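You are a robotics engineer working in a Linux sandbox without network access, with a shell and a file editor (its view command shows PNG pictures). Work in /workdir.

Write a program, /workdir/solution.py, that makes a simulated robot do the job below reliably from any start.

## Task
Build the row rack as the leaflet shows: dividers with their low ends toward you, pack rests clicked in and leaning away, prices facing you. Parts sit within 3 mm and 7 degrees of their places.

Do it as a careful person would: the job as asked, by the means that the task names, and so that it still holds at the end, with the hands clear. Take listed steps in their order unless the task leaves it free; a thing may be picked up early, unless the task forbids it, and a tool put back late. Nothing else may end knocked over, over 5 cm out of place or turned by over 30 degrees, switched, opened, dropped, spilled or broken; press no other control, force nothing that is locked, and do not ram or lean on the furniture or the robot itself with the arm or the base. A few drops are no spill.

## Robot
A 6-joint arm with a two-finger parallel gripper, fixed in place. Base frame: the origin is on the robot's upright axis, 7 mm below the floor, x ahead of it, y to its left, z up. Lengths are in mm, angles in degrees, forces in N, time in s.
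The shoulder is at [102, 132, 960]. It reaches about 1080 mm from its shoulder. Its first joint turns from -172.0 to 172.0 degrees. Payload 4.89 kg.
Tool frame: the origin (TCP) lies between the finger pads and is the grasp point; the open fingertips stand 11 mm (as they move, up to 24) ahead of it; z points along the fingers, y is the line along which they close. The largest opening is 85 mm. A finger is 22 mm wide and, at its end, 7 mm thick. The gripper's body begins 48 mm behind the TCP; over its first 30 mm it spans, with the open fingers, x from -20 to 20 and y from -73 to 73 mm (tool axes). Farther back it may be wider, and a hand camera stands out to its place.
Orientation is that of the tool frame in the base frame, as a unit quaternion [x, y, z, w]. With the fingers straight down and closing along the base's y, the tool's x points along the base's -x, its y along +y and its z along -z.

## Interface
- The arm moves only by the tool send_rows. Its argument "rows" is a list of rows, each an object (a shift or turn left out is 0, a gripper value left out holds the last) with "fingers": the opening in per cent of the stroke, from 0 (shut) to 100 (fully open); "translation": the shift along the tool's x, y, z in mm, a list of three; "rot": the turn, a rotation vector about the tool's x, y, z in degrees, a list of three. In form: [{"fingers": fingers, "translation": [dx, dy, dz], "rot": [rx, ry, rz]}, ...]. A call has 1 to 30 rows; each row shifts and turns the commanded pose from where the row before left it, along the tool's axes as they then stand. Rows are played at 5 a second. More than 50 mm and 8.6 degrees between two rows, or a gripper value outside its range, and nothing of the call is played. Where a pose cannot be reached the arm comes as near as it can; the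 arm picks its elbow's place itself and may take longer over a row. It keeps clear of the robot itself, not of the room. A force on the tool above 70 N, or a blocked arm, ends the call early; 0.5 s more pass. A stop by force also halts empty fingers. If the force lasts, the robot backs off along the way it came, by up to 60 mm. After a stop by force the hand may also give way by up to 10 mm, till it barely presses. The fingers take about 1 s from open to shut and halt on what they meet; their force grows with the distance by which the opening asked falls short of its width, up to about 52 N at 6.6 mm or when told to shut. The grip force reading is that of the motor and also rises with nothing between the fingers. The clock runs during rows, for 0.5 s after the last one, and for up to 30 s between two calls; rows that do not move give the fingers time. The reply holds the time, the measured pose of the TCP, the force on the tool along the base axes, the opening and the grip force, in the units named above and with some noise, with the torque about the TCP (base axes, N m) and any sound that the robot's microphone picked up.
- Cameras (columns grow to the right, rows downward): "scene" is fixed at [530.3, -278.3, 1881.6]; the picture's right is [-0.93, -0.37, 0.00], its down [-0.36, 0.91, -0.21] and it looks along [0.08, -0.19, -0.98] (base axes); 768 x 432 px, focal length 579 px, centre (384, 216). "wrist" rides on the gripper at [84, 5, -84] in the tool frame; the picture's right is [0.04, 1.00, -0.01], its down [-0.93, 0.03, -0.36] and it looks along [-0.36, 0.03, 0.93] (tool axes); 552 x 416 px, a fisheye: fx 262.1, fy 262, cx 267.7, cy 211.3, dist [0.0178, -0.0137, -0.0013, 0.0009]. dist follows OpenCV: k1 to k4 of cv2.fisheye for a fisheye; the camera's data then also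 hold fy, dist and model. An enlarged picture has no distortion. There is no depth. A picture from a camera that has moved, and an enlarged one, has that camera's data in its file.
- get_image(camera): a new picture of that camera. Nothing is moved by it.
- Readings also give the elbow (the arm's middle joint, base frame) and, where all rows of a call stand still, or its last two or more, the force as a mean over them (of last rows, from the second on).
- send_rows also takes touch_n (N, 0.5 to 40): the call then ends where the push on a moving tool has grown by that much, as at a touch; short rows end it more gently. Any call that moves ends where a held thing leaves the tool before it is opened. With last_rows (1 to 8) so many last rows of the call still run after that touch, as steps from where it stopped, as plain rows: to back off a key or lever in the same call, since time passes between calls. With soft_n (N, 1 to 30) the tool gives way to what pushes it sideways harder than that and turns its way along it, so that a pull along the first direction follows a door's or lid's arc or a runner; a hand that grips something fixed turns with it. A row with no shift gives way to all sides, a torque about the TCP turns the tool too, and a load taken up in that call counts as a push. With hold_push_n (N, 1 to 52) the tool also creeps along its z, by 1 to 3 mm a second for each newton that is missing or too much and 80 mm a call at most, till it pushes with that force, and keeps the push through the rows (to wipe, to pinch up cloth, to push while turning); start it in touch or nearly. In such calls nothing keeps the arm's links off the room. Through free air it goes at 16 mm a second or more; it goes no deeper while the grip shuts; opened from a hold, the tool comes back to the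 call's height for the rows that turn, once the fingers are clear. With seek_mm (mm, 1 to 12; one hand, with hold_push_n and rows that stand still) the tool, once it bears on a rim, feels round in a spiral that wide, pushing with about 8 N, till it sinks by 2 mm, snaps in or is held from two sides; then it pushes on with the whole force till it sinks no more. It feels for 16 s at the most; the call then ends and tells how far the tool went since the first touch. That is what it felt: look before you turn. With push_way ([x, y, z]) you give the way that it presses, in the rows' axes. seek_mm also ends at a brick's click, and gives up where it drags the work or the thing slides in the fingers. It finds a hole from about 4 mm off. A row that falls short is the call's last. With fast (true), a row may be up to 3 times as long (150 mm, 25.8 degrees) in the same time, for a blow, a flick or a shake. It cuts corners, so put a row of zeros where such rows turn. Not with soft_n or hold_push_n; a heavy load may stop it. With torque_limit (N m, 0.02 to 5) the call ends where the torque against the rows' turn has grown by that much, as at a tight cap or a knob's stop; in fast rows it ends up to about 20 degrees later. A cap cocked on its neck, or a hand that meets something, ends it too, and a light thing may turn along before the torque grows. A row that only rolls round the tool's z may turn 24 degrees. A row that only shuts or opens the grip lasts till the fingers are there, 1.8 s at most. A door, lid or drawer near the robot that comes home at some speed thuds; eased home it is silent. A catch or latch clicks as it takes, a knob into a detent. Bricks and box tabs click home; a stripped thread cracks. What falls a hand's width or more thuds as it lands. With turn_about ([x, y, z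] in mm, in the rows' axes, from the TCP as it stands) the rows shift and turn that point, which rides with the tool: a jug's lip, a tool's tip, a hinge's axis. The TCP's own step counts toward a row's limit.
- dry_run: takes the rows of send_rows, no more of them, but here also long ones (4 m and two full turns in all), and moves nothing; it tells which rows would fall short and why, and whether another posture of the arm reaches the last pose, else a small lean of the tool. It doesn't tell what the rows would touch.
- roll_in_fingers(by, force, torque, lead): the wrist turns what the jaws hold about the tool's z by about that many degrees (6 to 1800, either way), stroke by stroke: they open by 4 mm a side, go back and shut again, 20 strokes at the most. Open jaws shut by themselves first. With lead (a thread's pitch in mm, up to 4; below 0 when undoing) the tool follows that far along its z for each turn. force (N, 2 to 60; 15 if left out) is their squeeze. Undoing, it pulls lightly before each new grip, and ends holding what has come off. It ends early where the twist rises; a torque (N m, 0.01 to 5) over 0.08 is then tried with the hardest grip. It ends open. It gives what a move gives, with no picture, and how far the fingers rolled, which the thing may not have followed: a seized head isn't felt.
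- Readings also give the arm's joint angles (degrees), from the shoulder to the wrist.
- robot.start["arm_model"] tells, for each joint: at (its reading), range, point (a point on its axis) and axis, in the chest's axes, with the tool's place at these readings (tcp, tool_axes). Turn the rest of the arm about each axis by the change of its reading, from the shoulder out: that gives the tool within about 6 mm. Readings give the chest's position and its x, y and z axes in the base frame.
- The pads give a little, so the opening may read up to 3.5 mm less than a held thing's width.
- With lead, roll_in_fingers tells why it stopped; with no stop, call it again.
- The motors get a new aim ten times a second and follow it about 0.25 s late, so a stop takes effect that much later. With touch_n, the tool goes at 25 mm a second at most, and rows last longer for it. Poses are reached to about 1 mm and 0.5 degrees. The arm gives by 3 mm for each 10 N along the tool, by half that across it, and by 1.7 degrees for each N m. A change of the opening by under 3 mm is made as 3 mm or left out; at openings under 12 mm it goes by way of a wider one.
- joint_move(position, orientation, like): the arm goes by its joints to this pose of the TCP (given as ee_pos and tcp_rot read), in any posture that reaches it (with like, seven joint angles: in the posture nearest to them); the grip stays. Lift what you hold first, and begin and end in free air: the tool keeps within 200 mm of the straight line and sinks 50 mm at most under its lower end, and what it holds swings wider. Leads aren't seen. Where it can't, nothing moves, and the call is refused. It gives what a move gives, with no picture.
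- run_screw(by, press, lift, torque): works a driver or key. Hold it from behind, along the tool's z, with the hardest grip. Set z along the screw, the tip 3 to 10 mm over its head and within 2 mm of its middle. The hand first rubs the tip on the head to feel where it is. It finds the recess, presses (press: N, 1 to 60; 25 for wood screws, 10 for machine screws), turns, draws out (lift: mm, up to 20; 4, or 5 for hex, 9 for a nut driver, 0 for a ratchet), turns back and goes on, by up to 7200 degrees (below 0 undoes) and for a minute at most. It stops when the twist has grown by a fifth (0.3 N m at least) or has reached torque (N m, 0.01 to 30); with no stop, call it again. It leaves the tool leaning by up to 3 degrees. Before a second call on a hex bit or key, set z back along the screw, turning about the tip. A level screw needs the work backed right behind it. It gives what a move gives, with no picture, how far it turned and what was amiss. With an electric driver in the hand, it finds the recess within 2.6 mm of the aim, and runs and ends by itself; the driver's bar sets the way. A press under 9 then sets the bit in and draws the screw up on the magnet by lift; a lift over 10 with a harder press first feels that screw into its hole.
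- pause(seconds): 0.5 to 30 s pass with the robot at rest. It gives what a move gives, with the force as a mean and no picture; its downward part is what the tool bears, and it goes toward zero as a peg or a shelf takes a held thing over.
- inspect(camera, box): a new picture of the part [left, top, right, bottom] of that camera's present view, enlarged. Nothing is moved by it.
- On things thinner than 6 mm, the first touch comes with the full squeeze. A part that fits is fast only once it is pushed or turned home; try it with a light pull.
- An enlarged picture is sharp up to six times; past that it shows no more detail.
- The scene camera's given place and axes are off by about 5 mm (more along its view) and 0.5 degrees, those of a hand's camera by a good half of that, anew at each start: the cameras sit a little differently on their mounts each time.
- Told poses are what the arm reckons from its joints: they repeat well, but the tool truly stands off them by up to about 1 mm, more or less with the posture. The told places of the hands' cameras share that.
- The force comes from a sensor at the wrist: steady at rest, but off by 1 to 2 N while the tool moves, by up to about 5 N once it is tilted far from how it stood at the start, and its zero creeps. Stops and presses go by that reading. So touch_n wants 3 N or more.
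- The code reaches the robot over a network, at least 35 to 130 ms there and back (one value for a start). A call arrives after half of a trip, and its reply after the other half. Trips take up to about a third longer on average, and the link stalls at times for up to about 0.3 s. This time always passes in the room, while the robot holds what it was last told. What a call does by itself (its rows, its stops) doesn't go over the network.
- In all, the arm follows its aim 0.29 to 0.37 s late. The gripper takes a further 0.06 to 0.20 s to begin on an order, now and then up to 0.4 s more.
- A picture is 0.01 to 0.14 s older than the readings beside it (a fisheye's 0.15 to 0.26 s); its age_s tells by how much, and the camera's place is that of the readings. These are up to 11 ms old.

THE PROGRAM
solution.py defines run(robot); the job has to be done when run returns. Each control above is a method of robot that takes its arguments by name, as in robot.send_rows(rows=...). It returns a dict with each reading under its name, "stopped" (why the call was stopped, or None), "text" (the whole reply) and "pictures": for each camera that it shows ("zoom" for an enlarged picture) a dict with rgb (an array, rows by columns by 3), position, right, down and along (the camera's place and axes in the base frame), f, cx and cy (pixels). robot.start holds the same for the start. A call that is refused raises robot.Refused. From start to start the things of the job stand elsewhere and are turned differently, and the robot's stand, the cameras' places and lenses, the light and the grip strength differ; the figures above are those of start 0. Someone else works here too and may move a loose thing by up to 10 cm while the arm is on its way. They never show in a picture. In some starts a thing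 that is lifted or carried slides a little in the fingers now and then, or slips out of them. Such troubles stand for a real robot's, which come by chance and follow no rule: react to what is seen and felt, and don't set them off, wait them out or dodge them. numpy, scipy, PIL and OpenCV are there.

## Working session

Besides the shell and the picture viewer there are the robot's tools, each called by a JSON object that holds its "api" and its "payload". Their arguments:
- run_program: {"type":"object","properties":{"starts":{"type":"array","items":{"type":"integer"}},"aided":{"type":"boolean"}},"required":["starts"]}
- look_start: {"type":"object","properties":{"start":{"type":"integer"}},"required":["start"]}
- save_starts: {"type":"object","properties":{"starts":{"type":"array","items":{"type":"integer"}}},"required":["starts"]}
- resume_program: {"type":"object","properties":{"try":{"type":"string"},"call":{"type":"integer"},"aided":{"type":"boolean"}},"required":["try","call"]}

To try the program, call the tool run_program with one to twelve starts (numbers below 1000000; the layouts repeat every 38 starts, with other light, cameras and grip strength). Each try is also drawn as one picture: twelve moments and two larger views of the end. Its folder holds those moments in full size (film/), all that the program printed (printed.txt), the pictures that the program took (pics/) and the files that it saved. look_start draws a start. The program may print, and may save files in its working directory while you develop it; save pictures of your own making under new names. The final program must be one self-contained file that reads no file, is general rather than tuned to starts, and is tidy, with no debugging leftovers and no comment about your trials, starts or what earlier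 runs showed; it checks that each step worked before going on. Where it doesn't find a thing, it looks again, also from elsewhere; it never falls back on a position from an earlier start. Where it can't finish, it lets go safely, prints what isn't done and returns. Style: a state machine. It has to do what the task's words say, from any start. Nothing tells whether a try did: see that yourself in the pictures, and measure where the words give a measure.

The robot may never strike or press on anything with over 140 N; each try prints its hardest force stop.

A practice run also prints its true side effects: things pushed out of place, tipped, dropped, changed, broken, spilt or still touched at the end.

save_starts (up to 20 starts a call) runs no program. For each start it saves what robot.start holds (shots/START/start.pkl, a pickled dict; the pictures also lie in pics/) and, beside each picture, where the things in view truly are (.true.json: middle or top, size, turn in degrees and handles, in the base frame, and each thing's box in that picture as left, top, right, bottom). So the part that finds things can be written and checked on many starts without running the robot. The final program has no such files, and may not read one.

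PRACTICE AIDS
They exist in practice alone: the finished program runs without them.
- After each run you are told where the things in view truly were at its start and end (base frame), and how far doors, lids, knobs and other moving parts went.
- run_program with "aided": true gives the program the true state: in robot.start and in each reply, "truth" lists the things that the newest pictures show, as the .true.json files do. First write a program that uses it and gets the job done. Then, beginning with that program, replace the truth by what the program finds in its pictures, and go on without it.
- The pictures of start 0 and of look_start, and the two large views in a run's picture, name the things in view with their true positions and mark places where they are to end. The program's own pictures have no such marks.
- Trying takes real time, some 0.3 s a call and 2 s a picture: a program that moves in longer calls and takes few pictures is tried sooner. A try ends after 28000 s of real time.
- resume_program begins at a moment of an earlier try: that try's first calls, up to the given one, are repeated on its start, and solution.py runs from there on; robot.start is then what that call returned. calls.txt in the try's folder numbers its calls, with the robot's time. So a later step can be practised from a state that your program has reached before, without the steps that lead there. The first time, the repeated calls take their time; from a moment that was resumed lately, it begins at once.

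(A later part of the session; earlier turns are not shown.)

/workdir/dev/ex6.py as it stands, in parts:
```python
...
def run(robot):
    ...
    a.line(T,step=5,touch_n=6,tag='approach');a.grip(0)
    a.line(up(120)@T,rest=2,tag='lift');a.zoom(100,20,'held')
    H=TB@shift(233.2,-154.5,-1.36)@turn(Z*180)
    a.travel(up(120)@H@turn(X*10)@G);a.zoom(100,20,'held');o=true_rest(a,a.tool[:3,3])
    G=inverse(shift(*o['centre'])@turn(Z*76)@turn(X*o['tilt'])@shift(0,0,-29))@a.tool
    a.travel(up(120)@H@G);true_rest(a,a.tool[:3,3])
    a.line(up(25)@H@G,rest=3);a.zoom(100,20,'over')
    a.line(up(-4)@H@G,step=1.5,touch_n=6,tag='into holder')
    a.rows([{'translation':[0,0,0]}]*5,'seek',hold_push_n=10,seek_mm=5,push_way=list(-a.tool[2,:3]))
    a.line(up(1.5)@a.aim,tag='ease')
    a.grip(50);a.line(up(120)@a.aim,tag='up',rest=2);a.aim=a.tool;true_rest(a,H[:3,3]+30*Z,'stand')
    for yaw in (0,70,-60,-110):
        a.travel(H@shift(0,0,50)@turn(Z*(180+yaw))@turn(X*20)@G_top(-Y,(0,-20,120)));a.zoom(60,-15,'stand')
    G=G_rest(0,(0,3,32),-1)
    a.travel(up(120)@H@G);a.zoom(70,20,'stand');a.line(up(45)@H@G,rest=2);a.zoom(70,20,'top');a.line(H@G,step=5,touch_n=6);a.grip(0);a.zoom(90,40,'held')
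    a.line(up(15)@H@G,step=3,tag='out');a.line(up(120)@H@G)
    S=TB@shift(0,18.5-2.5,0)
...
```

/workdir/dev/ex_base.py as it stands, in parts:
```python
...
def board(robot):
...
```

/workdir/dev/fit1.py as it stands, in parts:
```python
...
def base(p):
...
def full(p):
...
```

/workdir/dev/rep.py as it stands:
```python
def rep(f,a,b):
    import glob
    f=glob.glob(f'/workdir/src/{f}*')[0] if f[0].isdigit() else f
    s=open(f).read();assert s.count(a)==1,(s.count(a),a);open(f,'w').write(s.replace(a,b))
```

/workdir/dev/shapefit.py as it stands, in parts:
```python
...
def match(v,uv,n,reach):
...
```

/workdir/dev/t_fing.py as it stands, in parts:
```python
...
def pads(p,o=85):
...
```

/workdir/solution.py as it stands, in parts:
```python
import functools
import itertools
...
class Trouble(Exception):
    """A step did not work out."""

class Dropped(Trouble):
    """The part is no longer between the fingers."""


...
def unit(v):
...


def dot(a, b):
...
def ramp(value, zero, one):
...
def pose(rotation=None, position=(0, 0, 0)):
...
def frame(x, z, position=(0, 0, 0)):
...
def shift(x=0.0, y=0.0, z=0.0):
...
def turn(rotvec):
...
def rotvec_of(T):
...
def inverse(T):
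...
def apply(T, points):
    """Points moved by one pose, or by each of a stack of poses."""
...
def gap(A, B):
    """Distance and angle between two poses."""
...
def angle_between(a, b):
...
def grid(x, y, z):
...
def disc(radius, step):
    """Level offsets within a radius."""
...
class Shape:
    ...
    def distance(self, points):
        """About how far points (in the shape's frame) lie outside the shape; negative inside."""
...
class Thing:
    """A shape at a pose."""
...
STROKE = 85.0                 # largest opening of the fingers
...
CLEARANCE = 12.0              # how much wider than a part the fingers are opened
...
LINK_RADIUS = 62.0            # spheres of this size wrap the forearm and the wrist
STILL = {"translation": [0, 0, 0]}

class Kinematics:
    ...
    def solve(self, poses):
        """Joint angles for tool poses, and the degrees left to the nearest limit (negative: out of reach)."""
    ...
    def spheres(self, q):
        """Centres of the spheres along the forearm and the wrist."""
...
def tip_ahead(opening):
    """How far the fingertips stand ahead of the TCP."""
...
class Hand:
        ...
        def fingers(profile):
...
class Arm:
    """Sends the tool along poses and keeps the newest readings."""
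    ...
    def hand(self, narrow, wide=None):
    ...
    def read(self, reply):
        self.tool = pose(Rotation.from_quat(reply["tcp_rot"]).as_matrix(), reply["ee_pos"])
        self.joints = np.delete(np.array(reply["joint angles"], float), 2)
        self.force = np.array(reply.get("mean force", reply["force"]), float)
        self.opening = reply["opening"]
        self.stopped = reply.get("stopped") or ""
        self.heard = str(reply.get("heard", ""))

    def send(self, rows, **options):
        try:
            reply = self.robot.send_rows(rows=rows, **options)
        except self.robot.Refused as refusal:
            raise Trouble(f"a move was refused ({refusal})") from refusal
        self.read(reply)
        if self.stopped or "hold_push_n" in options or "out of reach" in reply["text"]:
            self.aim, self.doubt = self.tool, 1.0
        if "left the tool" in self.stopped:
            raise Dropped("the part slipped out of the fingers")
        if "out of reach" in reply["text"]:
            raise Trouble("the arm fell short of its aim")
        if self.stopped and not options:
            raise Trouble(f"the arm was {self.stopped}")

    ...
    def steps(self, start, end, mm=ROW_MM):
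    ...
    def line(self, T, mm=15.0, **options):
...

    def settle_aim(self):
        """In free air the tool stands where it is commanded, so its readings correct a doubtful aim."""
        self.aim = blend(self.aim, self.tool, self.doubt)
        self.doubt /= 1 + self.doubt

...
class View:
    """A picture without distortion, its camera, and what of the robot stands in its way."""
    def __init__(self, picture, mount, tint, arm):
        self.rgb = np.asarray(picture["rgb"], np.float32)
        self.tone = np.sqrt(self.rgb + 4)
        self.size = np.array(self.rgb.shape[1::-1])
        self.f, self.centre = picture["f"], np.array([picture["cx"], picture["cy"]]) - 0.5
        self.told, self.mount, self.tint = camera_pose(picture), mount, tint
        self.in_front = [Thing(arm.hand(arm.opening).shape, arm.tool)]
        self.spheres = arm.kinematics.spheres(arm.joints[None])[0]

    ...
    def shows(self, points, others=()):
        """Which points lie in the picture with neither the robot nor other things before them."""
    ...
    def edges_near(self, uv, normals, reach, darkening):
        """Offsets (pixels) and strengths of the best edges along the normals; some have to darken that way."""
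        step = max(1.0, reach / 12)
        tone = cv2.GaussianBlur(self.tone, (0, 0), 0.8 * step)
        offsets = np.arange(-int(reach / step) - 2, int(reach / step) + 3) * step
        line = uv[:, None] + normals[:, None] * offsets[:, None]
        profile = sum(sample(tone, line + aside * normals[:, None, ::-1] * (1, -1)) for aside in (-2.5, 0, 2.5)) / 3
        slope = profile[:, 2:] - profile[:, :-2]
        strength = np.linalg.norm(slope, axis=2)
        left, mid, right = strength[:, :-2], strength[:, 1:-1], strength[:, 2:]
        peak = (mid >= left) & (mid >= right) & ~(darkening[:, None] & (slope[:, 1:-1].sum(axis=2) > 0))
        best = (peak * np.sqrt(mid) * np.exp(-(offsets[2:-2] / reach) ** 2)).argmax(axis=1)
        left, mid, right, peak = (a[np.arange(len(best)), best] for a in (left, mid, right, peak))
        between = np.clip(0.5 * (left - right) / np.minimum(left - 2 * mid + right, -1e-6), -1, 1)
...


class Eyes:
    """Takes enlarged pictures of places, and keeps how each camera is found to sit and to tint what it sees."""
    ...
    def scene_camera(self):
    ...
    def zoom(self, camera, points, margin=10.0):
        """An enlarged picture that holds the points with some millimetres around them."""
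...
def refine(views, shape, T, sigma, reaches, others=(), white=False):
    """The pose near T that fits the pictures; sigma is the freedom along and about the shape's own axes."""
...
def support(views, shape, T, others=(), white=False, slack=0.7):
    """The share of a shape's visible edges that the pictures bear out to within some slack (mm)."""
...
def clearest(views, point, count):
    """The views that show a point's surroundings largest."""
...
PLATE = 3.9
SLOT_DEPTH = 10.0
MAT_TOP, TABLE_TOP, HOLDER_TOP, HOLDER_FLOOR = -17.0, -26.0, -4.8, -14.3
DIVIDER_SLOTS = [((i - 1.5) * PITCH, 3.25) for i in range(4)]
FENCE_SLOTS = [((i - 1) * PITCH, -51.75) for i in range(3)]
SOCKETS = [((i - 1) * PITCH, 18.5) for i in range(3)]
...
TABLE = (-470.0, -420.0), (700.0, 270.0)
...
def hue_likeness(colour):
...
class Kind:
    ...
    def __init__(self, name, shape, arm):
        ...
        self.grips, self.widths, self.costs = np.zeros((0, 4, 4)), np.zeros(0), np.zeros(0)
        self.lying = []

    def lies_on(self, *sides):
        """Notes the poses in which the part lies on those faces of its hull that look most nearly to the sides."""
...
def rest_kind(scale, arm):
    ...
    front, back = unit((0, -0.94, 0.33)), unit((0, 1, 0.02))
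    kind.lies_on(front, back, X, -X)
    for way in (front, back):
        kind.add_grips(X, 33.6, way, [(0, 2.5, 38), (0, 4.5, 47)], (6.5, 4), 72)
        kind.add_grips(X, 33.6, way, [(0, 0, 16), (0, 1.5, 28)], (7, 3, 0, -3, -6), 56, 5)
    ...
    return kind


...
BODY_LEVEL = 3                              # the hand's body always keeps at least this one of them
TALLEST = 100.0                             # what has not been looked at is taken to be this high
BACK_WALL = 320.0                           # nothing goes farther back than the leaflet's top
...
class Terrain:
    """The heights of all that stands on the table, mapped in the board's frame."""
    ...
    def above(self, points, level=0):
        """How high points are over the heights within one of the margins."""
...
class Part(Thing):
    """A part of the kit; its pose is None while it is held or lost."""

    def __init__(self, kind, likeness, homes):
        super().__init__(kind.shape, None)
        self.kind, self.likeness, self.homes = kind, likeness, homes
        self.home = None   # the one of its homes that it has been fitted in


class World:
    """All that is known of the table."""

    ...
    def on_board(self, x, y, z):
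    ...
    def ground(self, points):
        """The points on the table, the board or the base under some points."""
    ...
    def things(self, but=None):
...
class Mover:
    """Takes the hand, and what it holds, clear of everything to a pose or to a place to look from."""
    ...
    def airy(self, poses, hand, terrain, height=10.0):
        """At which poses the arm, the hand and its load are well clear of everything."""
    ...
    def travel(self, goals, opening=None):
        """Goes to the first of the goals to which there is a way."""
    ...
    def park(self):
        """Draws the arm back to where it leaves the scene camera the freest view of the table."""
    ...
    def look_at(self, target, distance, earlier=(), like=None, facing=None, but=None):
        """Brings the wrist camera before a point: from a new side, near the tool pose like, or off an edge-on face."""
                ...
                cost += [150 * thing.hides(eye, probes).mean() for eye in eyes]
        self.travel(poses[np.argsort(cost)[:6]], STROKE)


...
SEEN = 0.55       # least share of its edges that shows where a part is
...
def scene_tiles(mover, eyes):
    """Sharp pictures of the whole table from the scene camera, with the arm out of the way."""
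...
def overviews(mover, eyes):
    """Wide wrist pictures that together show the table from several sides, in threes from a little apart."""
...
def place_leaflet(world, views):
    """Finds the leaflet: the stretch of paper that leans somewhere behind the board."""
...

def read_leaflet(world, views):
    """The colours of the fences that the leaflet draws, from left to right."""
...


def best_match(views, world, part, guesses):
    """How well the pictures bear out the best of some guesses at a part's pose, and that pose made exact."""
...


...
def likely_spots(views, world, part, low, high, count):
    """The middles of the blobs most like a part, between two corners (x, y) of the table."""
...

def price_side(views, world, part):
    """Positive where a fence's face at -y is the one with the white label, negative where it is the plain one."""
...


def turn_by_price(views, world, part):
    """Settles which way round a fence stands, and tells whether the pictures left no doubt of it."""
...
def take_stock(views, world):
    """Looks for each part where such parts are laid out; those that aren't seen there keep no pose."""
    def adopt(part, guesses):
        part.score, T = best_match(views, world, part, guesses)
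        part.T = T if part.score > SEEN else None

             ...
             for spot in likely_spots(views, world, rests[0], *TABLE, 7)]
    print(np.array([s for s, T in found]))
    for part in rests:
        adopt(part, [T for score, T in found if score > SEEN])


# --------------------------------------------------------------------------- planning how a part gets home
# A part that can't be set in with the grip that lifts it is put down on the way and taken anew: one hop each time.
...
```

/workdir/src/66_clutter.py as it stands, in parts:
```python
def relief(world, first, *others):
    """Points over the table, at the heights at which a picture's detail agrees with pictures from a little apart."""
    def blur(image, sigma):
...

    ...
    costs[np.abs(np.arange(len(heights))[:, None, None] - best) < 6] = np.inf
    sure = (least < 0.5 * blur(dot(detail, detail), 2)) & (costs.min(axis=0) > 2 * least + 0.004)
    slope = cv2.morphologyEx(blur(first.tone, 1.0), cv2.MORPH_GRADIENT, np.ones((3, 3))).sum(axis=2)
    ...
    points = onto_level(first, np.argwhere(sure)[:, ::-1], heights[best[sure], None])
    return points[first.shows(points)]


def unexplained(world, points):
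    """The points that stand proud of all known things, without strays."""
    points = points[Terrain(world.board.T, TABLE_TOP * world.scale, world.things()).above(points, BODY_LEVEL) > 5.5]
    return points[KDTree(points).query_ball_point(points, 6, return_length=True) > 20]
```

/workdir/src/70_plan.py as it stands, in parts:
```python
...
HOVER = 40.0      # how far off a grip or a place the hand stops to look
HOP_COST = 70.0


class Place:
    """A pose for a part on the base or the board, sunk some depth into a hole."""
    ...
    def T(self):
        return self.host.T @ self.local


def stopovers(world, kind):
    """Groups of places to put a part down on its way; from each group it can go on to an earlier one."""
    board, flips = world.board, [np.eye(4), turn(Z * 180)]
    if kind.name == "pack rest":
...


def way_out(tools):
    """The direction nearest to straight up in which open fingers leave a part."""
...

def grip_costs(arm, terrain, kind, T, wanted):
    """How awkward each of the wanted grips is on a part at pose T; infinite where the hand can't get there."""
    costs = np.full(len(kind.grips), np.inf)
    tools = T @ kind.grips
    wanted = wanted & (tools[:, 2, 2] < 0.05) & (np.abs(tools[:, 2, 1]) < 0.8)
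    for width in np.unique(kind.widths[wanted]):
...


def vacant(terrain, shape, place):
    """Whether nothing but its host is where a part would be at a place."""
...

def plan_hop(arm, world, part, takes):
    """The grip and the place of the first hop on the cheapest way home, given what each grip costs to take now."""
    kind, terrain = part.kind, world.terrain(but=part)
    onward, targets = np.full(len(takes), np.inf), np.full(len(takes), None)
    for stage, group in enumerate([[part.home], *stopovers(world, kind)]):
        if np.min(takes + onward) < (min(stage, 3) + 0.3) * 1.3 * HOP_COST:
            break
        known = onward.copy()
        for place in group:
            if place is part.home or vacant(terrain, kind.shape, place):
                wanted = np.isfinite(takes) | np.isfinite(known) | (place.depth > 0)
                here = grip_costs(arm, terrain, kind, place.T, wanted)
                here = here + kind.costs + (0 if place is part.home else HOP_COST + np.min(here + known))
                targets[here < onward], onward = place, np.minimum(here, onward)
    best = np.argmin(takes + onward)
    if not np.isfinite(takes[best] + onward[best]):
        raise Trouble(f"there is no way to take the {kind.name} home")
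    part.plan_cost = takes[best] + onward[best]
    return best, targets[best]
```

View /tmp/m.png

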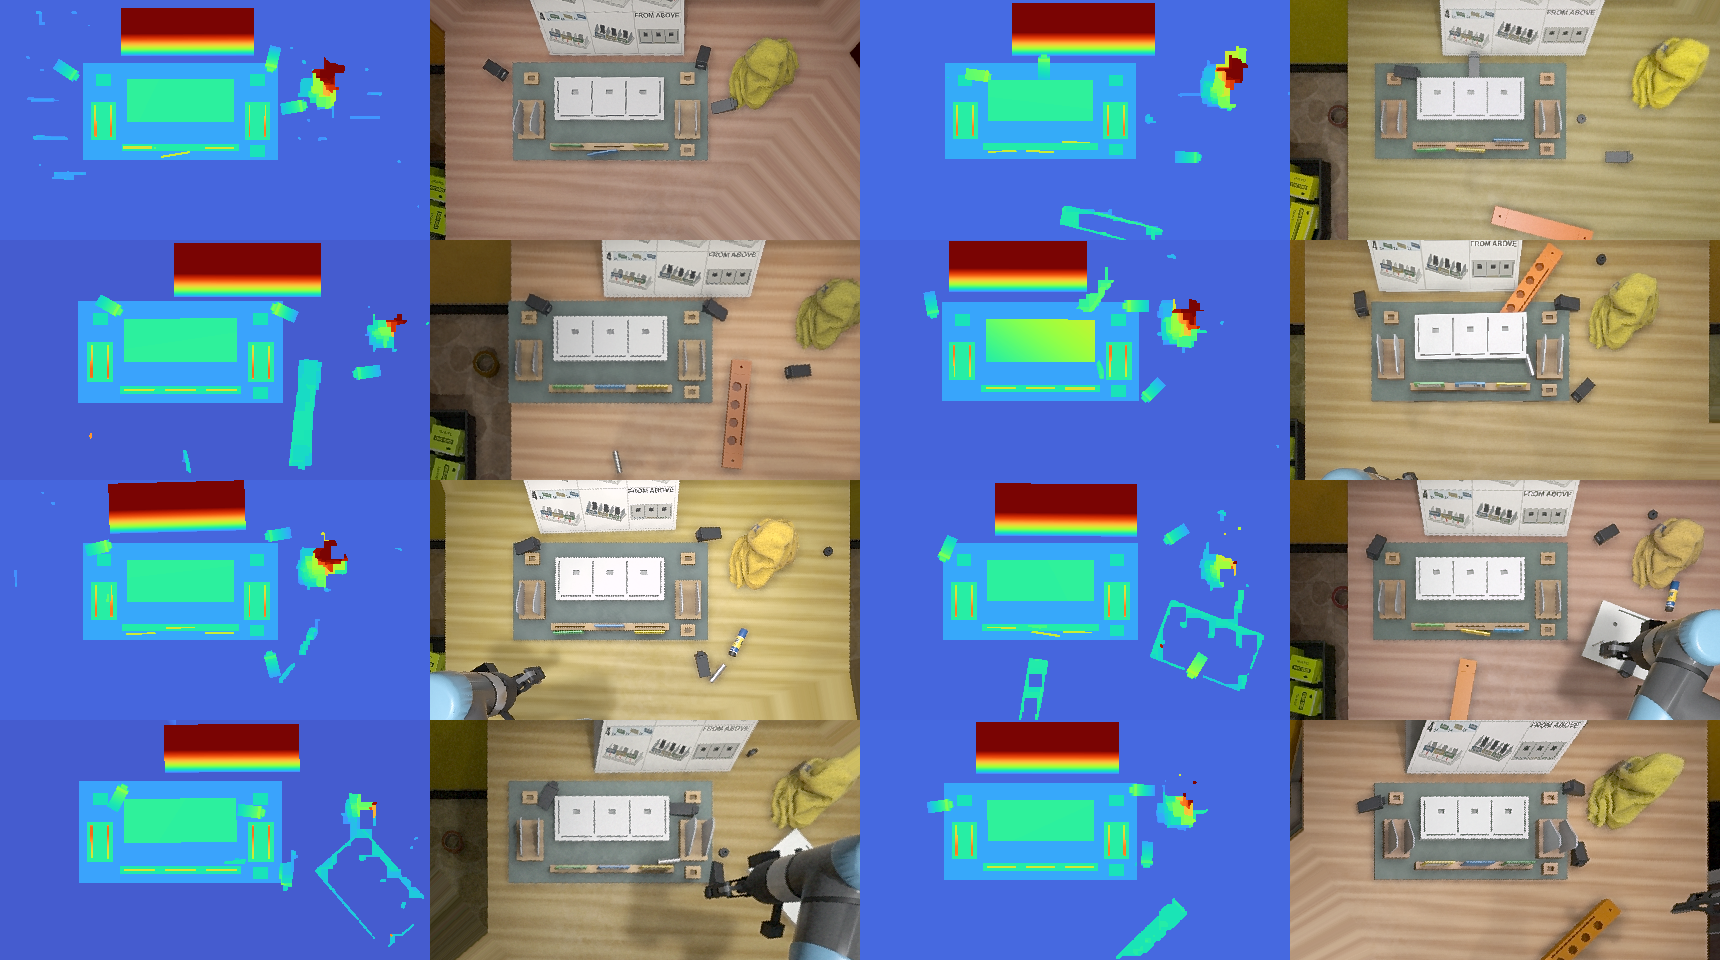

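```bash
cd /workdir && python - <<'E'
exec(open('dev/rep.py').read())
# --- clutter
rep('66','''(least < 0.5 * blur(dot(detail, detail), 2)) & (costs.min(axis=0) > 2 * least + 0.004)''','''(least < 0.4 * blur(dot(detail, detail), 2)) & (costs.min(axis=0) > 2.2 * least + 0.008)''')
rep('66','''    return points[first.shows(points)]
''','''    return points[first.shows(points) & (KDTree(points).query_ball_point(points, 7, return_length=True) > 9)]
''')
rep('66','''    """The points that stand proud of all known things, without strays."""
    points = points[Terrain(world.board.T, TABLE_TOP * world.scale, world.things()).above(points, BODY_LEVEL) > 5.5]
    return points[KDTree(points).query_ball_point(points, 6, return_length=True) > 20]
''','''    """The points that stand proud of all known things."""
    return points[Terrain(world.board.T, TABLE_TOP * world.scale, world.things()).above(points, BODY_LEVEL) > 7]
''')
rep('50','TALLEST = 100.0 ','TALLEST = 125.0 ')
rep('50','''        self.travel(poses[np.argsort(cost)[:6]], STROKE)''','''        self.travel(poses[np.argsort(cost)[:6]], None if self.load else STROKE)''')
rep('50','''    def __init__(self, kind, likeness, homes):
        super().__init__(kind.shape, None)
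        self.kind, self.likeness, self.homes = kind, likeness, homes
        self.home = None   # the one of its homes that it has been fitted in
''','''    def __init__(self, kind, likeness, homes):
        super().__init__(kind.shape, None)
        self.kind, self.likeness, self.homes = kind, likeness, homes
        self.home = None        # the one of its homes that it has been seen to sit in
        self.last_spot = None   # where it was when it got lost
        self.bad_takes = []     # tool poses at which taking it has failed
        self.tries = 0
''')
# --- vision speed
rep('30','''        step = max(1.0, reach / 12)
        tone = cv2.GaussianBlur(self.tone, (0, 0), 0.8 * step)
''','''        step = max(1, round(reach / 12))
        if step not in self.blurred:
            self.blurred[step] = cv2.GaussianBlur(self.tone, (0, 0), 0.8 * step)
        tone = self.blurred[step]
''')
rep('30','''        self.tone = np.sqrt(self.rgb + 4)
''','''        self.tone, self.blurred = np.sqrt(self.rgb + 4), {}
''')
# --- stock
rep('65','''        part.score, T = best_match(views, world, part, guesses)
        part.T = T if part.score > SEEN else None''','''        score, T = best_match(views, world, part, guesses)
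        part.T = T if score > SEEN else None''')
rep('65','''    print(np.array([s for s, T in found]))
    for part in rests:
        adopt(part, [T for score, T in found if score > SEEN])
''','''    for part in rests:
        adopt(part, [T for score, T in found
                     if score > SEEN and np.sum(part.shape.distance(apply(inverse(T), world.clutter)) < 5) > 10])
    world.clutter = unexplained(world, world.clutter)
''')
# --- planner
rep('70','''def grip_costs(arm, terrain, kind, T, wanted):''','''def grip_costs(arm, terrain, kind, T, wanted, lean=0):''')
rep('70','''    tools = T @ kind.grips
''','''    tools = T @ kind.grips @ leaned(lean)
''')
rep('70','''def grip_costs(''','''def leaned(angle):
    """Leans the hand toward one of its fingers, about their tips."""
    return shift(z=17 - 0.3 * abs(angle)) @ turn(X * angle) @ shift(z=-17)


def grip_costs(''')
s=open('src/70_plan.py').read()
s=s[:s.index('def plan_hop')]+'''def plan_hop(arm, world, part, takes):
    """The grip and the place of the first hop on the cheapest way home, given what each grip costs to take now."""
    kind, terrain = part.kind, world.terrain(but=part)
    homes = [home for home in part.homes if all(other.home is not home for other in world.parts)]
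    homes.sort(key=lambda home: gap(home.T, arm.tool if part.T is None else part.T)[0])
    onward, targets = np.full(len(takes), np.inf), np.full(len(takes), None)
    for stage, group in enumerate([homes, *stopovers(world, kind)]):
        if np.min(takes + onward) < (min(stage, 3) + 0.3) * 1.3 * HOP_COST:
            break
        known = onward.copy()
        for rank, place in enumerate(group):
            if stage == 0 or vacant(terrain, kind.shape, place):
                wanted = np.isfinite(takes) | np.isfinite(known) | (place.depth > 0)
                here = grip_costs(arm, terrain, kind, place.T, wanted)
                here = here + kind.costs + (HOP_COST + np.min(here + known) if stage else 5 * rank)
                targets[here < onward], onward = place, np.minimum(here, onward)
    best = np.argmin(takes + onward)
    return (best, targets[best]) if np.isfinite(takes[best] + onward[best]) else None


def plan_take(arm, world, part):
    """The tool pose and the grip with which to take a part, and the place to take it to."""
    kind, terrain = part.kind, world.terrain(but=part)
    takes = np.array([grip_costs(arm, terrain, kind, part.T, True, lean) + 8 * abs(lean) for lean in LEANS])
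    for bad in part.bad_takes:
        off = inverse(bad) @ part.T @ kind.grips
        takes += 60 * ramp(np.linalg.norm(off[:, :3, 3], axis=1) + 0.5 * angle_between(off[:, :3, 2], Z), 30, 0)
    hop = plan_hop(arm, world, part, takes.min(axis=0)) if np.isfinite(takes).any() else None
    if hop is None:
        raise Trouble(f"there is no way to take the {kind.name} home")
    grip, place = hop
    return part.T @ kind.grips[grip] @ leaned(LEANS[np.argmin(takes[:, grip])]), grip, place
'''
s=s.replace('''HOP_COST = 70.0
''','''HOP_COST = 70.0
LEANS = (0, -7, 7, -14, 14)   # a loose part squares itself up to fingers that lean this much
''')
s=s.replace('''def stopovers(''','''def kit_parts(world, arm, colours):
    """The parts, with the places where each may sit, in the order of the leaflet's steps."""
    def homes(holes, yaw):
        return [Place(world.base, (*at, -SLOT_DEPTH), turn(Z * yaw), SLOT_DEPTH) for at in holes]

    rest, divider, fence = (kind(world.scale, arm) for kind in (rest_kind, divider_kind, fence_kind))
    sockets, slots = homes(SOCKETS, 0), homes(DIVIDER_SLOTS, 90)
    return [*(Part(rest, blackness, sockets) for _ in sockets), *(Part(divider, greyness, slots) for _ in slots),
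            *(Part(fence, hue_likeness(colour), [home]) for colour, home in zip(colours, homes(FENCE_SLOTS, 0)))]


def stopovers(''')
open('src/70_plan.py','w').write(s)
rep('10','import functools','import enum\nimport functools')
rep('10','''class Dropped(Trouble):
    """The part is no longer between the fingers."""
''','''class Dropped(Trouble):
    """The part is no longer between the fingers."""
''')
rep('20','''    def settle_aim(self):''','''    def nudge(self, offset, mm=15.0, **options):
        return self.line(shift(*offset) @ self.aim, mm, **options)

    def push(self, way, newtons, **options):
        self.send([STILL] * 5, hold_push_n=newtons, push_way=(way @ self.tool[:3, :3]).tolist(), **options)

    def ease(self, free):
        """Backs off till the force is about the one read in free air."""
        for _ in range(3):
            if np.linalg.norm(self.force - free) > 3:
                self.nudge(self.tool[:3, :3] @ (GIVE * ((self.force - free) @ self.tool[:3, :3])))

    def settle_aim(self):''')
rep('20','''STILL = {''','''GIVE = (0.15, 0.15, 0.3)      # how far the arm gives along the tool's axes, in mm for each newton
STILL = {''')
E
cat > src/67_track.py <<'E'


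# --------------------------------------------------------------------------- keeping track of things

def views_of(mover, eyes, points, distance, margin, count, **wishes):
    """Wrist pictures of some points from several sides."""
    views = []
    for _ in range(count):
        mover.look_at((points.min(axis=0) + points.max(axis=0)) / 2, distance, views, **wishes)
        views.append(eyes.zoom("wrist", points, margin))
    return views


def track_host(views, mover, host, radius):
    """Updates the pose of the base or the board, and of what is fitted; tells whether it was seen within a radius."""
    world, white = mover.world, host is mover.world.base
    others = world.things(host) + ([Thing(mover.load.shape, mover.arm.tool @ mover.load.T)] if mover.load else [])
    turned = [host.T @ turn(Z * yaw) for yaw in 1.5 * np.arange(-(radius // 6), radius // 6 + 1)]
    guesses = search(views, host.shape, anything, turned, disc(radius, 2.5), 2.5, others, 2, 180)
    fits = [refine(views, host.shape, T, (3, 3, 0.05, 0.02, 0.02, 1), (3, 2, 1.5, 1, 0.7), others, white)
            for T in (host.T, *(T for _, T in guesses))]
    scores = [support(views, host.shape, T, others, white) for T in fits]
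    if max(scores) < 0.45:
        return False
    host.T = fits[np.argmax(scores)]
    for part in world.parts:
        part.T = part.home.T if part.home else part.T
    return True


def find_hosts(mover, eyes):
    """Finds the board and the base anew after one of them has been moved."""
    world = mover.world
    views = views_of(mover, eyes, world.base.corners, 360, 120, 3)
    if not (track_host(views, mover, world.board, 120) and track_host(views, mover, world.base, 120)):
        raise Trouble("the base is no longer to be seen")


def nearby_guesses(views, world, part, T):
    """The likeliest poses of a part near one, or near its look-alike that is turned over."""
    middle, guesses = apply(T, part.shape.middle), [T]
    offsets = np.vstack([disc(16, 2) + Z * rise for rise in (-6, -3, 0, 3, 6)])
    for start in (T, T @ part.kind.turned_over):
        poses = [shift(*middle) @ turn(rotvec) @ shift(*-middle) @ start
                 for rotvec in grid((-8, 0, 8), (-8, 0, 8), range(-12, 13, 4))]
        guesses += [T for _, T in search(views, part.shape, part.likeness, poses, offsets, 2, world.things(part), 3)]
    return guesses


def look_closely(mover, eyes, part, guess):
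    """Measures a part's pose from near by; gives the pictures, or None if the part isn't about where guessed."""
    world, facing = mover.world, None if part.kind.name == "pack rest" else guess[:3, 1]
    views = views_of(mover, eyes, apply(guess, part.shape.corners), 200, 35, 3, facing=facing, but=part)
    score, T = best_match(views, world, part, nearby_guesses(views, world, part, guess))
    if score < SEEN:
        return None
    part.T = T
    if not turn_by_price(views, world, part):
        raise Trouble("it can't be seen which face of the fence has the price")
    world.clutter = unexplained(world, world.clutter)
    return views


def tumbled_guesses(views, world, part, spot):
    """The likeliest poses of a part that stands or leans near a spot, in any way."""
    poses = [pose(rotation) @ shift(*-part.shape.middle) for rotation in Rotation.random(3000, 1).as_matrix()]
    poses += [turn(Z * yaw) @ shift(*-part.shape.middle) for yaw in range(0, 360, 8)]
    spots = np.vstack([spot + disc(25, 5) + Z * rise for rise in range(-10, 31, 8)])
    return [T for _, T in search(clearest(views, spot, 3), part.shape, part.likeness, poses, spots, 5,
                                 world.things(part), 12, 36)]


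def look_for(mover, eyes, part, views, low, high):
    """Looks for a lost part between two corners of the table, in wide pictures and then from near by."""
    world = mover.world
    spots = likely_spots(views, world, part, low, high, 4)
    for guesser in (functools.partial(lying_guesses, radius=27), tumbled_guesses):
        found = [best_match(views, world, part, guesser(views, world, part, spot)) for spot in spots]
        for score, T in sorted(found, key=lambda match: -match[0])[:2]:
            if score > 0.8 * SEEN and look_closely(mover, eyes, part, T):
                return True
    return False
E
cat > src/80_handle.py <<'E'


# --------------------------------------------------------------------------- taking a part and putting it down

SEATED = 2.6   # a part is in its hole once it is no higher than this over the floor


def still_there(view, world, part):
    """Whether a picture shows a part where it was measured."""
    others = world.things(part)
    T = refine([view], part.shape, part.T, (1, 1, 1, 1, 1, 1), (2, 1.5, 1), others)
    return support([view], part.shape, T, others) > 0.4 and gap(T, part.T)[0] < 4


def squared_up(held, grip):
    """A part's pose in the tool frame once the closing fingers have centred it and laid it against the pads."""
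    off = held @ grip
    return shift(off[0, 3], 0, off[2, 3]) @ turn(Y * rotvec_of(off)[1]) @ inverse(grip)


def take(mover, part, tool, grip):
    """From the hover over a part: goes down to it by feel, grips it and lifts it."""
    arm, out, width = mover.arm, way_out(tool), part.kind.widths[grip]
    reach = tip_ahead(width) - tip_ahead(arm.opening)   # the tips move ahead as they close
    flat = part.kind.name != "pack rest" and width > 2 * PLATE
    free = arm.force
    if arm.line(shift(*-out * (reach + 3) * flat) @ tool, 4, touch_n=6):
        arm.ease(free)
        arm.nudge(out * (reach + 0.3))
        if (arm.tool[:3, 3] - tool[:3, 3]) @ out > 4:
            raise Trouble("the fingers met something on the way to the part")
    arm.grip(0)
    if abs(arm.opening - width) > max(1.5, 0.1 * width):
        raise Trouble("the fingers did not close on the part")
    mover.load = Thing(part.shape, squared_up(inverse(arm.tool) @ part.T, part.kind.grips[grip]))
    part.T = None
    if arm.nudge(18 * Z, touch_n=15):
        part.T, mover.load = arm.tool @ mover.load.T, None
        raise Trouble("the part is stuck")


def measure_load(views, mover, part):
    """How well pictures from the present pose show the held part, and its pose in the hand as they show it."""
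    tool, load = mover.arm.tool, mover.load
    closing = np.abs(load.T[1, :3])
    poses = [tool @ turn(Y * angle) @ load.T for angle in range(-15, 16, 3)]
    offsets = disc(24, 1.5) @ tool[:3, [0, 2, 1]].T
    guesses = [tool @ load.T, *(T for _, T in search(views, load.shape, part.likeness, poses, offsets, 1.5, keep=4))]
    fits = [refine(views, load.shape, T, (*(3 - 2.5 * closing), *(0.5 + 2.5 * closing)), (3, 2, 1.5, 1, 0.7))
            for T in guesses]
    scores = [support(views, load.shape, T, slack=0.5) for T in fits]
    return max(scores), inverse(tool) @ fits[np.argmax(scores)]


def show_load(mover, eyes, part):
    """Holds the part's side up to the scene camera and measures how it sits in the fingers."""
    arm, world, eye = mover.arm, mover.world, eyes.scene_camera[:3, 3]
    poses = np.array([world.on_board(x, -230, z) @ turn(Z * yaw) @ frame(X, -Z) @ turn(X * lean) @ shift(z=-30)
                      for x in (-100, 50, 200) for z in (60, 100, 150) for yaw in range(0, 360, 15) for lean in (-50, 50)])
    poses = poses[mover.airy(poses, arm.hand(arm.opening), world.terrain())]
    q, spare = arm.kinematics.solve(poses)
    sight = unit(eye - poses[:, :3, 3])
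    links = np.linalg.norm(np.cross(arm.kinematics.spheres(q) - eye, sight[:, None]), axis=2).min(axis=1)
    cost = np.abs(q - arm.joints).max(axis=1) + 60 * ramp(spare, 8, 0) + 0.5 * poses[:, 2, 3]
    cost += 600 * ramp(np.abs(dot(sight, poses[:, :3, 1])), 0.8, 0.5) + 600 * ramp(links, 140, 60)
    mover.travel(poses[np.argsort(cost)[:6]])
    corners = apply(arm.tool @ mover.load.T, part.shape.corners)
    score, held = measure_load([eyes.zoom(camera, corners, 25) for camera in ("scene", "wrist")], mover, part)
    if score < 0.4:
        raise Trouble("it can't be seen how the part sits in the fingers")
    mover.load.T = held


def bring_over(mover, eyes, part, place):
    """Carries the part over a place and checks from there where the hole is and how the part sits in the fingers."""
    arm, load = mover.arm, mover.load
    mover.travel([shift(*place.up * (place.depth + 25)) @ place.T @ inverse(load.T)])
    if place.depth:
        view = eyes.zoom("wrist", apply(place.T, part.shape.corners), 50)
        if not track_host([view], mover, place.host, 12):
            find_hosts(mover, eyes)
            raise Trouble("the place has been moved")
    if part.kind.name == "pack rest":
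        score, held = measure_load([eyes.zoom("wrist", apply(arm.tool @ load.T, part.shape.corners), 15)], mover, part)
        slid, turned = gap(held, load.T)
        if score > 0.5 and (slid > 3 or turned > 3):
            show_load(mover, eyes, part)
            mover.travel([shift(*place.up * (place.depth + 25)) @ place.T @ inverse(load.T)])


def lower(mover, place):
    """Lowers the part onto its place, feeling for the hole if it meets the rim; tells whether it got there."""
    arm, seated = mover.arm, place.T @ inverse(mover.load.T)

    def height():
        return (arm.tool[:3, 3] - seated[:3, 3]) @ place.up

    arm.line(shift(*place.up * (place.depth + 22)) @ seated)
    if not arm.line(shift(*place.up * (place.depth + 6)) @ seated, 4, touch_n=6):
        off = np.cross(place.up, np.cross(place.up, arm.tool[:3, 3] - seated[:3, 3]))
        arm.line(shift(*off + place.up * (place.depth + 3)) @ seated, 3, settle=0, touch_n=6)
        if not arm.stopped:
            arm.line(shift(*off - 6 * place.up) @ seated, 2.5, touch_n=6 if place.depth else 4)
    if not place.depth:
        return height() < 15
    if SEATED < height() < place.depth + 2.5:
        arm.push(-place.up, 9, seek_mm=4)
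    return -SEATED < height() < SEATED


def click_in(arm, place, free):
    """Presses a pack rest home and tries it with a light pull; tells whether it holds."""
    for newtons in (20, 30, 40, 50):
        if "snap" in arm.heard:
            break
        arm.push(-place.up, newtons)
    arm.ease(free)
    return arm.nudge(4 * place.up, 0.7, touch_n=4)


def let_go(mover, part):
    """Opens the fingers and draws them clear of the part."""
    arm = mover.arm
    if mover.load:
        part.T, mover.load = arm.tool @ mover.load.T, None
    arm.grip(arm.opening + CLEARANCE)
    arm.nudge(HOVER * way_out(arm.tool), 10)
    arm.settle_aim()
E
cat > src/90_job.py <<'E'


# --------------------------------------------------------------------------- the job, as a state machine

MOST_LOOKS = 3           # rounds of looking for the kit, and of checking the finished rack
MOST_TRIES = 14          # takes and mishaps after which a part is given up
TOLERANCE = (2.2, 4.0)   # how far off its home, in mm and degrees, a part may be seen


class State(enum.Enum):
    SURVEY = enum.auto()     # find the base and the board, calibrate the cameras
    STOCK = enum.auto()      # read the leaflet, find the parts, map what else stands about
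    CHOOSE = enum.auto()     # name the next part
    LOCATE = enum.auto()     # measure where it is, and whether that is its home
    SEARCH = enum.auto()     # look for it where it isn't where it was
    TAKE = enum.auto()       # plan a hop and lift the part
    PUT = enum.auto()        # set it into its home, or down on its way there
    INSPECT = enum.auto()    # check the whole rack
    FINISH = enum.auto()     # draw the arm back and tell what isn't done
    DONE = enum.auto()


class Builder:
    """Each state is the method of its name, which gives the next state or raises Trouble."""

    def __init__(self, robot):
        self.arm = Arm(robot)
        self.eyes = Eyes(robot, self.arm)
        self.mover = Mover(self.arm, self.eyes)
        self.world = self.part = self.place = self.grip = None
        self.views, self.failed_looks, self.inspections = [], 0, 0
        self.fast = False   # whether the part has been felt to sit firmly where it was put last

    def run(self):
        state = State.SURVEY
        while state is not State.DONE:
            try:
                state = getattr(self, state.name.lower())()
            except Trouble as trouble:
                print(f"{state.name}: {trouble}")
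                state = self.after(state, trouble)

    def after(self, state, trouble):
        """The state to go on with after a trouble."""
        if state in (State.SURVEY, State.STOCK):
            self.failed_looks += 1
            return State.SURVEY if self.failed_looks < MOST_LOOKS else State.FINISH
        if state in (State.INSPECT, State.FINISH):
            return State(state.value + 1)
        self.part.tries += 1
        if isinstance(trouble, Dropped):
            self.part.T, self.part.last_spot, self.mover.load = None, self.arm.tool[:3, 3], None
            let_go(self.mover, self.part)
        if self.mover.load:
            return State.PUT if self.part.tries < MOST_TRIES else State.FINISH
        return State.CHOOSE

    def survey(self):
        self.mover.park()
        self.world, self.views = survey(self.mover, self.eyes)
        return State.STOCK

    def stock(self):
        world, triples = self.world, overviews(self.mover, self.eyes)
        views = [*self.views[1:], *(triple[0] for triple in triples), *scene_tiles(self.mover, self.eyes)]
        place_leaflet(world, views)
        world.parts = kit_parts(world, self.arm, read_leaflet(world, views))
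        world.clutter = unexplained(world, np.vstack([relief(world, *triple) for triple in triples]))
        take_stock(views, world)
        return State.CHOOSE

    def choose(self):
        self.place = None
        self.part = next((part for part in self.world.parts if not part.home and part.tries < MOST_TRIES), None)
        return State.LOCATE if self.part else State.INSPECT

    def locate(self):
        part = self.part
        views = part.T is not None and look_closely(self.mover, self.eyes, part, part.T)
        if not views:
            return State.SEARCH
        if self.place in part.homes and self.fast and track_host(views, self.mover, self.world.base, 12):
            if np.all(np.less(gap(part.T, self.place.T), TOLERANCE)):
                part.home = self.place
                return State.CHOOSE
        return State.TAKE

    def search(self):
        part, mover, eyes = self.part, self.mover, self.eyes
        if part.T is not None:
            part.last_spot, part.T = part.middle, None
        if part.last_spot is not None:
            spot = self.world.ground(part.last_spot[None])
            at = apply(inverse(self.world.board.T), spot[0])[:2]
            if look_for(mover, eyes, part, views_of(mover, eyes, spot, 300, 190, 3), at - 160, at + 160):
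                return State.TAKE
        views = [*(triple[0] for triple in overviews(mover, eyes)), *scene_tiles(mover, eyes)]
        if look_for(mover, eyes, part, views, *TABLE):
            return State.TAKE
        part.tries += MOST_TRIES // 2
        raise Trouble(f"a {part.kind.name} is nowhere to be seen")

    def take(self):
        part = self.part
        tool, self.grip, self.place = plan_take(self.arm, self.world, part)
        self.mover.travel([shift(*HOVER * way_out(tool)) @ tool], part.kind.widths[self.grip] + CLEARANCE)
        if not still_there(self.eyes.zoom("wrist", part.corners), self.world, part):
            raise Trouble(f"the {part.kind.name} is no longer where it was")
        try:
            take(self.mover, part, tool, self.grip)
        except Trouble:
            if not self.mover.load:
                part.bad_takes.append(tool)
                let_go(self.mover, part)
            raise
        part.tries += 1
        return State.PUT

    def put(self):
        arm, mover, part, place = self.arm, self.mover, self.part, self.place
        bring_over(mover, self.eyes, part, place)
        free = arm.force
        if not lower(mover, place):
            arm.nudge(HOVER * place.up, 10)
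            arm.settle_aim()
            show_load(mover, self.eyes, part)
            raise Trouble(f"the {part.kind.name} did not go in")
        self.fast = part.kind.name != "pack rest" or place not in part.homes or click_in(arm, place, free)
        arm.ease(free)
        let_go(mover, part)
        return State.LOCATE

    def inspect(self):
        return State.FINISH

    def finish(self):
        missing = [part.kind.name for part in self.world.parts if not part.home] if self.world else ["everything"]
        print("Not fitted: " + ", ".join(missing) if missing else "The rack is built.")
        self.mover.park()
        return State.DONE


def run(robot):
    Builder(robot).run()
E
python - <<'E'
exec(open('/workdir/dev/rep.py').read())
rep('70','''        return self.host.T @ self.local
''','''        return self.host.T @ self.local

    @property
    def up(self):
        return self.host.T[:3, 2]
''')
rep('40','''        self.lying = []
''','''        self.lying = []
        self.turned_over = turn(Z * 180)   # turned like this, the part looks much the same
''')
rep('40','''    kind.lies_on(front, back, X, -X)
''','''    kind.lies_on(front, back, X, -X)
    kind.turned_over = shift(y=-2.5) @ turn(180 * unit((0, 0.15, 1))) @ shift(y=2.5)
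''')
E
cat > dev/hook.py <<'E'


import pickle,time,builtins,traceback
np.set_printoptions(suppress=True,precision=2,linewidth=170)
LOG=[];TAG=[''];B=[None];NOW=[0];TRACE=open('trace.txt','w');SNAP=[];T0=time.time()
def note(*a): builtins.print('%6.1f'%NOW[0],*a,file=TRACE,flush=True)
def print(*a): note('!!',*a);builtins.print(*a)
def six(D): return np.r_[D[:3,3],rotvec_of(D)].round(1)
def brd(T): return six(inverse(B[0].mover.world.board.T)@T)
_vi=View.__init__
def _logged(self,picture,mount,tint,arm):
    _vi(self,picture,mount,tint,arm);self.index=len(LOG)
    p=dict(picture);p['rgb']=cv2.imencode('.png',np.asarray(picture['rgb']))[1];m=B[0].mover;w=m.world
    LOG.append(dict(tag=TAG[0],picture=p,tool=arm.tool,opening=arm.opening,joints=arm.joints,load=m.load and m.load.T,
        world=w and (w.base.T,w.board.T,[q.T for q in w.parts]),part=w.parts.index(B[0].part) if w and B[0].part in w.parts else None))
View.__init__=_logged
def wrap(name,after):
    f=globals()[name]
    def g(*a,**k):
        pre=after(*a,**k);next(pre)
        r=f(*a,**k)
        try: pre.send(r)
        except StopIteration: pass
        return r
    globals()[name]=g
def _w(name): return lambda f: wrap(name,f)
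@_w('best_match')
def _(views,world,part,guesses):
    s,T=yield
    if TAG[0]!='stock' or 1: note('  match %.2f'%s,[v.index for v in views][:4],None if T is None else brd(T),'vs guess',None if T is None else six(inverse(guesses[0])@T))
@_w('price_side')
def _(*a):
    r=yield
    note('  price %.1f'%r)
@_w('read_leaflet')
def _(*a):
    r=yield
    B[0].colours=r;note('  hues',np.angle(r,deg=True))
LAST=[0]
@_w('support')
def _(*a,**k):
    r=yield
    LAST.append(r)
@_w('track_host')
def _(views,mover,host,radius):
    T=host.T;r=yield
    note('  host',r,[v.index for v in views],np.array(LAST[-3:]),six(inverse(T)@host.T))
@_w('still_there')
def _(view,*a):
    r=yield
    note('  still',r,view.index,'%.2f'%LAST[-1])
@_w('measure_load')
def _(views,mover,part):
    s,T=yield
    note('  load %.2f'%s,[v.index for v in views],'in tool',np.r_[T[:3,3]-mover.load.T[:3,3],rotvec_of(T@inverse(mover.load.T))].round(1))
@_w('plan_take')
def _(arm,world,part):
    t=time.time();tool,g,pl=yield
    note('  plan grip',g,'w %.0f cost %.0f tilt %.0f ->'%(part.kind.widths[g],part.kind.costs[g],angle_between(tool[:3,2],-Z)),'home' if pl in part.homes else 'stop',pl.local[:3,3].round(),'tilt %.0f'%angle_between((pl.T@part.kind.grips[g])[:3,2],-Z),'%.1fs'%(time.time()-t))
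@_w('lower')
def _(mover,place):
    REF[0]=place.T@inverse(mover.load.T);r=yield
    note('  lower',r,six(inverse(place.T)@mover.arm.tool@mover.load.T))
@_w('take')
def _(mover,part,tool,grip):
    REF[0]=tool;r=yield
    note('  took',six(mover.load.T@part.kind.grips[grip]))
@_w('click_in')
def _(*a):
    r=yield
    note('  click',r)
REF=[None];CALLS=[0]
class Spy:
    def __init__(s,r): s.r=r;s.start=r.start;s.Refused=r.Refused
    def __getattr__(s,n):
        def f(**k):
            if n=='send_rows': k=tamper(k)
            r=getattr(s.r,n)(**k);NOW[0]=r.get('t',NOW[0]);CALLS[0]+=1
            if n=='send_rows' and (REF[0] is not None or r.get('stopped') or r.get('heard')):
                d=(np.array(r['ee_pos'])-REF[0][:3,3])@B[0].world.board.T[:3,:3] if REF[0] is not None else ''
                note('     #%d'%CALLS[0],len(k['rows']),{a:b for a,b in k.items() if a not in('rows','push_way')} or '',np.round(d,1) if len(d) else '','F',np.round(r.get('mean force',r['force']),1),'o',r['opening'],(r.get('stopped') or '')[:42],r.get('heard') or '')
            return r
        return f
def tamper(k): return k
_travel=Mover.travel
def _t(self,*a,**k): REF[0]=None;return _travel(self,*a,**k)
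Mover.travel=_t
for _s in State:
    _n=_s.name.lower()
    if hasattr(Builder,_n):
        def _m(self,f=getattr(Builder,_n),n=_n):
            TAG[0]=n;note(n.upper(),self.world.parts.index(self.part) if self.part else '','real %.0f'%(time.time()-T0));r=f(self)
            if n=='locate' and self.place and self.part.T is not None: note('  off place',six(inverse(self.place.T)@self.part.T))
            return r
        setattr(Builder,_n,_m)
def run(robot):
    b=B[0]=Builder(Spy(robot))
    try: b.run()
    except Exception: note(traceback.format_exc());raise
    finally:
        w=b.mover.world;out=dict(log=LOG,start=robot.start,mounts=b.eyes.mounts,tints=b.eyes.tints,colours=getattr(b,'colours',None))
        if w: out.update(base=w.base.T,board=w.board.T,scale=w.scale,clutter=w.clutter,leaflet=(w.leaflet.T,w.leaflet.shape.scale))
        pickle.dump(out,open('log.pkl','wb'))
E
cat > dev/mk.sh <<'E'
cd /workdir; cat src/*.py dev/hook.py "$@" > solution.py; python -c "import ast;ast.parse(open('solution.py').read())"
E
sh dev/mk.sh
```

```text
(no output)
```

{"api": "run_program", "payload": {"starts": [42,38000]}}

```text
start 42: the program ran to its end; ended at 599 s after 274 calls; force stops 0; side effects: rr rest0 is still touched; picture: runs/024_start42/film.png
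truly, at the start (base frame, mm): row divider middle [722.0, 314.0, 796.0], turned 166.0 degrees; row divider middle [711.0, 268.0, 796.0], turned 166.0 degrees; row divider middle [609.0, -139.0, 796.0], turned 166.0 degrees; row divider middle [598.0, -185.0, 796.0], turned 166.0 degrees; price fence middle [581.0, 84.0, 782.0], turned 76.0 degrees; price fence middle [552.0, -32.0, 782.0], turned 76.0 degrees; price fence middle [610.0, 199.0, 782.0], turned 76.0 degrees; pack rest middle [815.0, 351.0, 761.0], turned -156.0 degrees; pack rest middle [675.0, -209.0, 764.0], turned 158.0 degrees; pack rest middle [514.0, -234.0, 756.0], turned -95.0 degrees; row rack parts board middle [688.0, 57.0, 761.0], turned -104.0 degrees; row rack base middle [720.0, 49.0, 766.0], turned -104.0 degrees; row rack leaflet middle [948.0, -10.0, 883.0], turned -105.0 degrees
truly, at the end (base frame, mm): row divider middle [722.0, 314.0, 796.0], turned 166.0 degrees; row divider middle [711.0, 268.0, 796.0], turned 166.0 degrees; row divider middle [609.0, -139.0, 796.0], turned 166.0 degrees; row divider middle [598.0, -185.0, 796.0], turned 166.0 degrees; price fence middle [581.0, 84.0, 782.0], turned 76.0 degrees; price fence middle [553.0, -32.0, 782.0], turned 76.0 degrees; price fence middle [610.0, 199.0, 782.0], turned 76.0 degrees; pack rest middle [350.0, 281.0, 935.0], turned 134.0 degrees; pack rest middle [676.0, -209.0, 764.0], turned 158.0 degrees; pack rest middle [713.0, -53.0, 804.0], turned -105.0 degrees; row rack parts board middle [688.0, 57.0, 761.0], turned -104.0 degrees
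TAKE: the arm fell short of its aim
TAKE: the arm fell short of its aim
PUT: the arm fell short of its aim
PUT: the arm fell short of its aim
PUT: the arm fell short of its aim
PUT: the arm fell short of its aim
PUT: the arm fell short of its aim
PUT: the arm fell short of its aim
PUT: the arm fell short of its aim
PUT: the arm fell short of its aim
PUT: the arm fell short of its aim
PUT: the arm fell short of its aim
PUT: the arm fell short of its aim
PUT: the arm fell short of its aim
PUT: the arm fell short of its aim
Not fitted: pack rest, pack rest, divider, divider, divider, divider, fence, fence, fence

start 38000: the program ran to its end; ended at 1189 s after 639 calls; force stops 0; side effects: none; picture: runs/024_start38000/film.png
truly, at the start (base frame, mm): row divider middle [820.0, -406.0, 793.0], turned 123.0 degrees; row divider middle [781.0, -432.0, 793.0], turned 123.0 degrees; row divider middle [435.0, -659.0, 793.0], turned 123.0 degrees; row divider middle [396.0, -685.0, 793.0], turned 123.0 degrees; price fence middle [566.0, -453.0, 777.0], turned 43.0 degrees; price fence middle [466.0, -543.0, 780.0], turned 33.0 degrees; price fence middle [662.0, -414.0, 780.0], turned 33.0 degrees; pack rest middle [973.0, -484.0, 754.0], turned 90.0 degrees; pack rest middle [477.0, -850.0, 759.0], turned 20.0 degrees; pack rest middle [346.0, -770.0, 754.0], turned 134.0 degrees; yellow t-shirt middle [309.0, -913.0, 784.0], its own corners (two of the hem, then the upper outer ends) [[271.0, -838.0, 748.0], [336.0, -904.0, 748.0], [233.0, -982.0, 748.0], [339.0, -824.0, 748.0]], the middle of its top edge [300.0, -1024.0, 754.0], 17% lying open
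truly, at the end (base frame, mm): row divider middle [764.0, -517.0, 797.0], turned -57.0 degrees; row divider middle [680.0, -571.0, 797.0], turned -57.0 degrees; row divider middle [511.0, -678.0, 797.0], turned -57.0 degrees; row divider middle [597.0, -624.0, 797.0], turned -57.0 degrees; price fence middle [693.0, -497.0, 783.0], turned -147.0 degrees; price fence middle [610.0, -550.0, 783.0], turned -147.0 degrees; price fence middle [525.0, -604.0, 783.0], turned -147.0 degrees; pack rest middle [563.0, -663.0, 801.0], turned -148.0 degrees; pack rest middle [731.0, -555.0, 801.0], turned -148.0 degrees; pack rest middle [647.0, -609.0, 801.0], turned -147.0 degrees
LOCATE: it can't be seen which face of the fence has the price
SEARCH: a fence is nowhere to be seen
SEARCH: a fence is nowhere to be seen
Not fitted: fence
```

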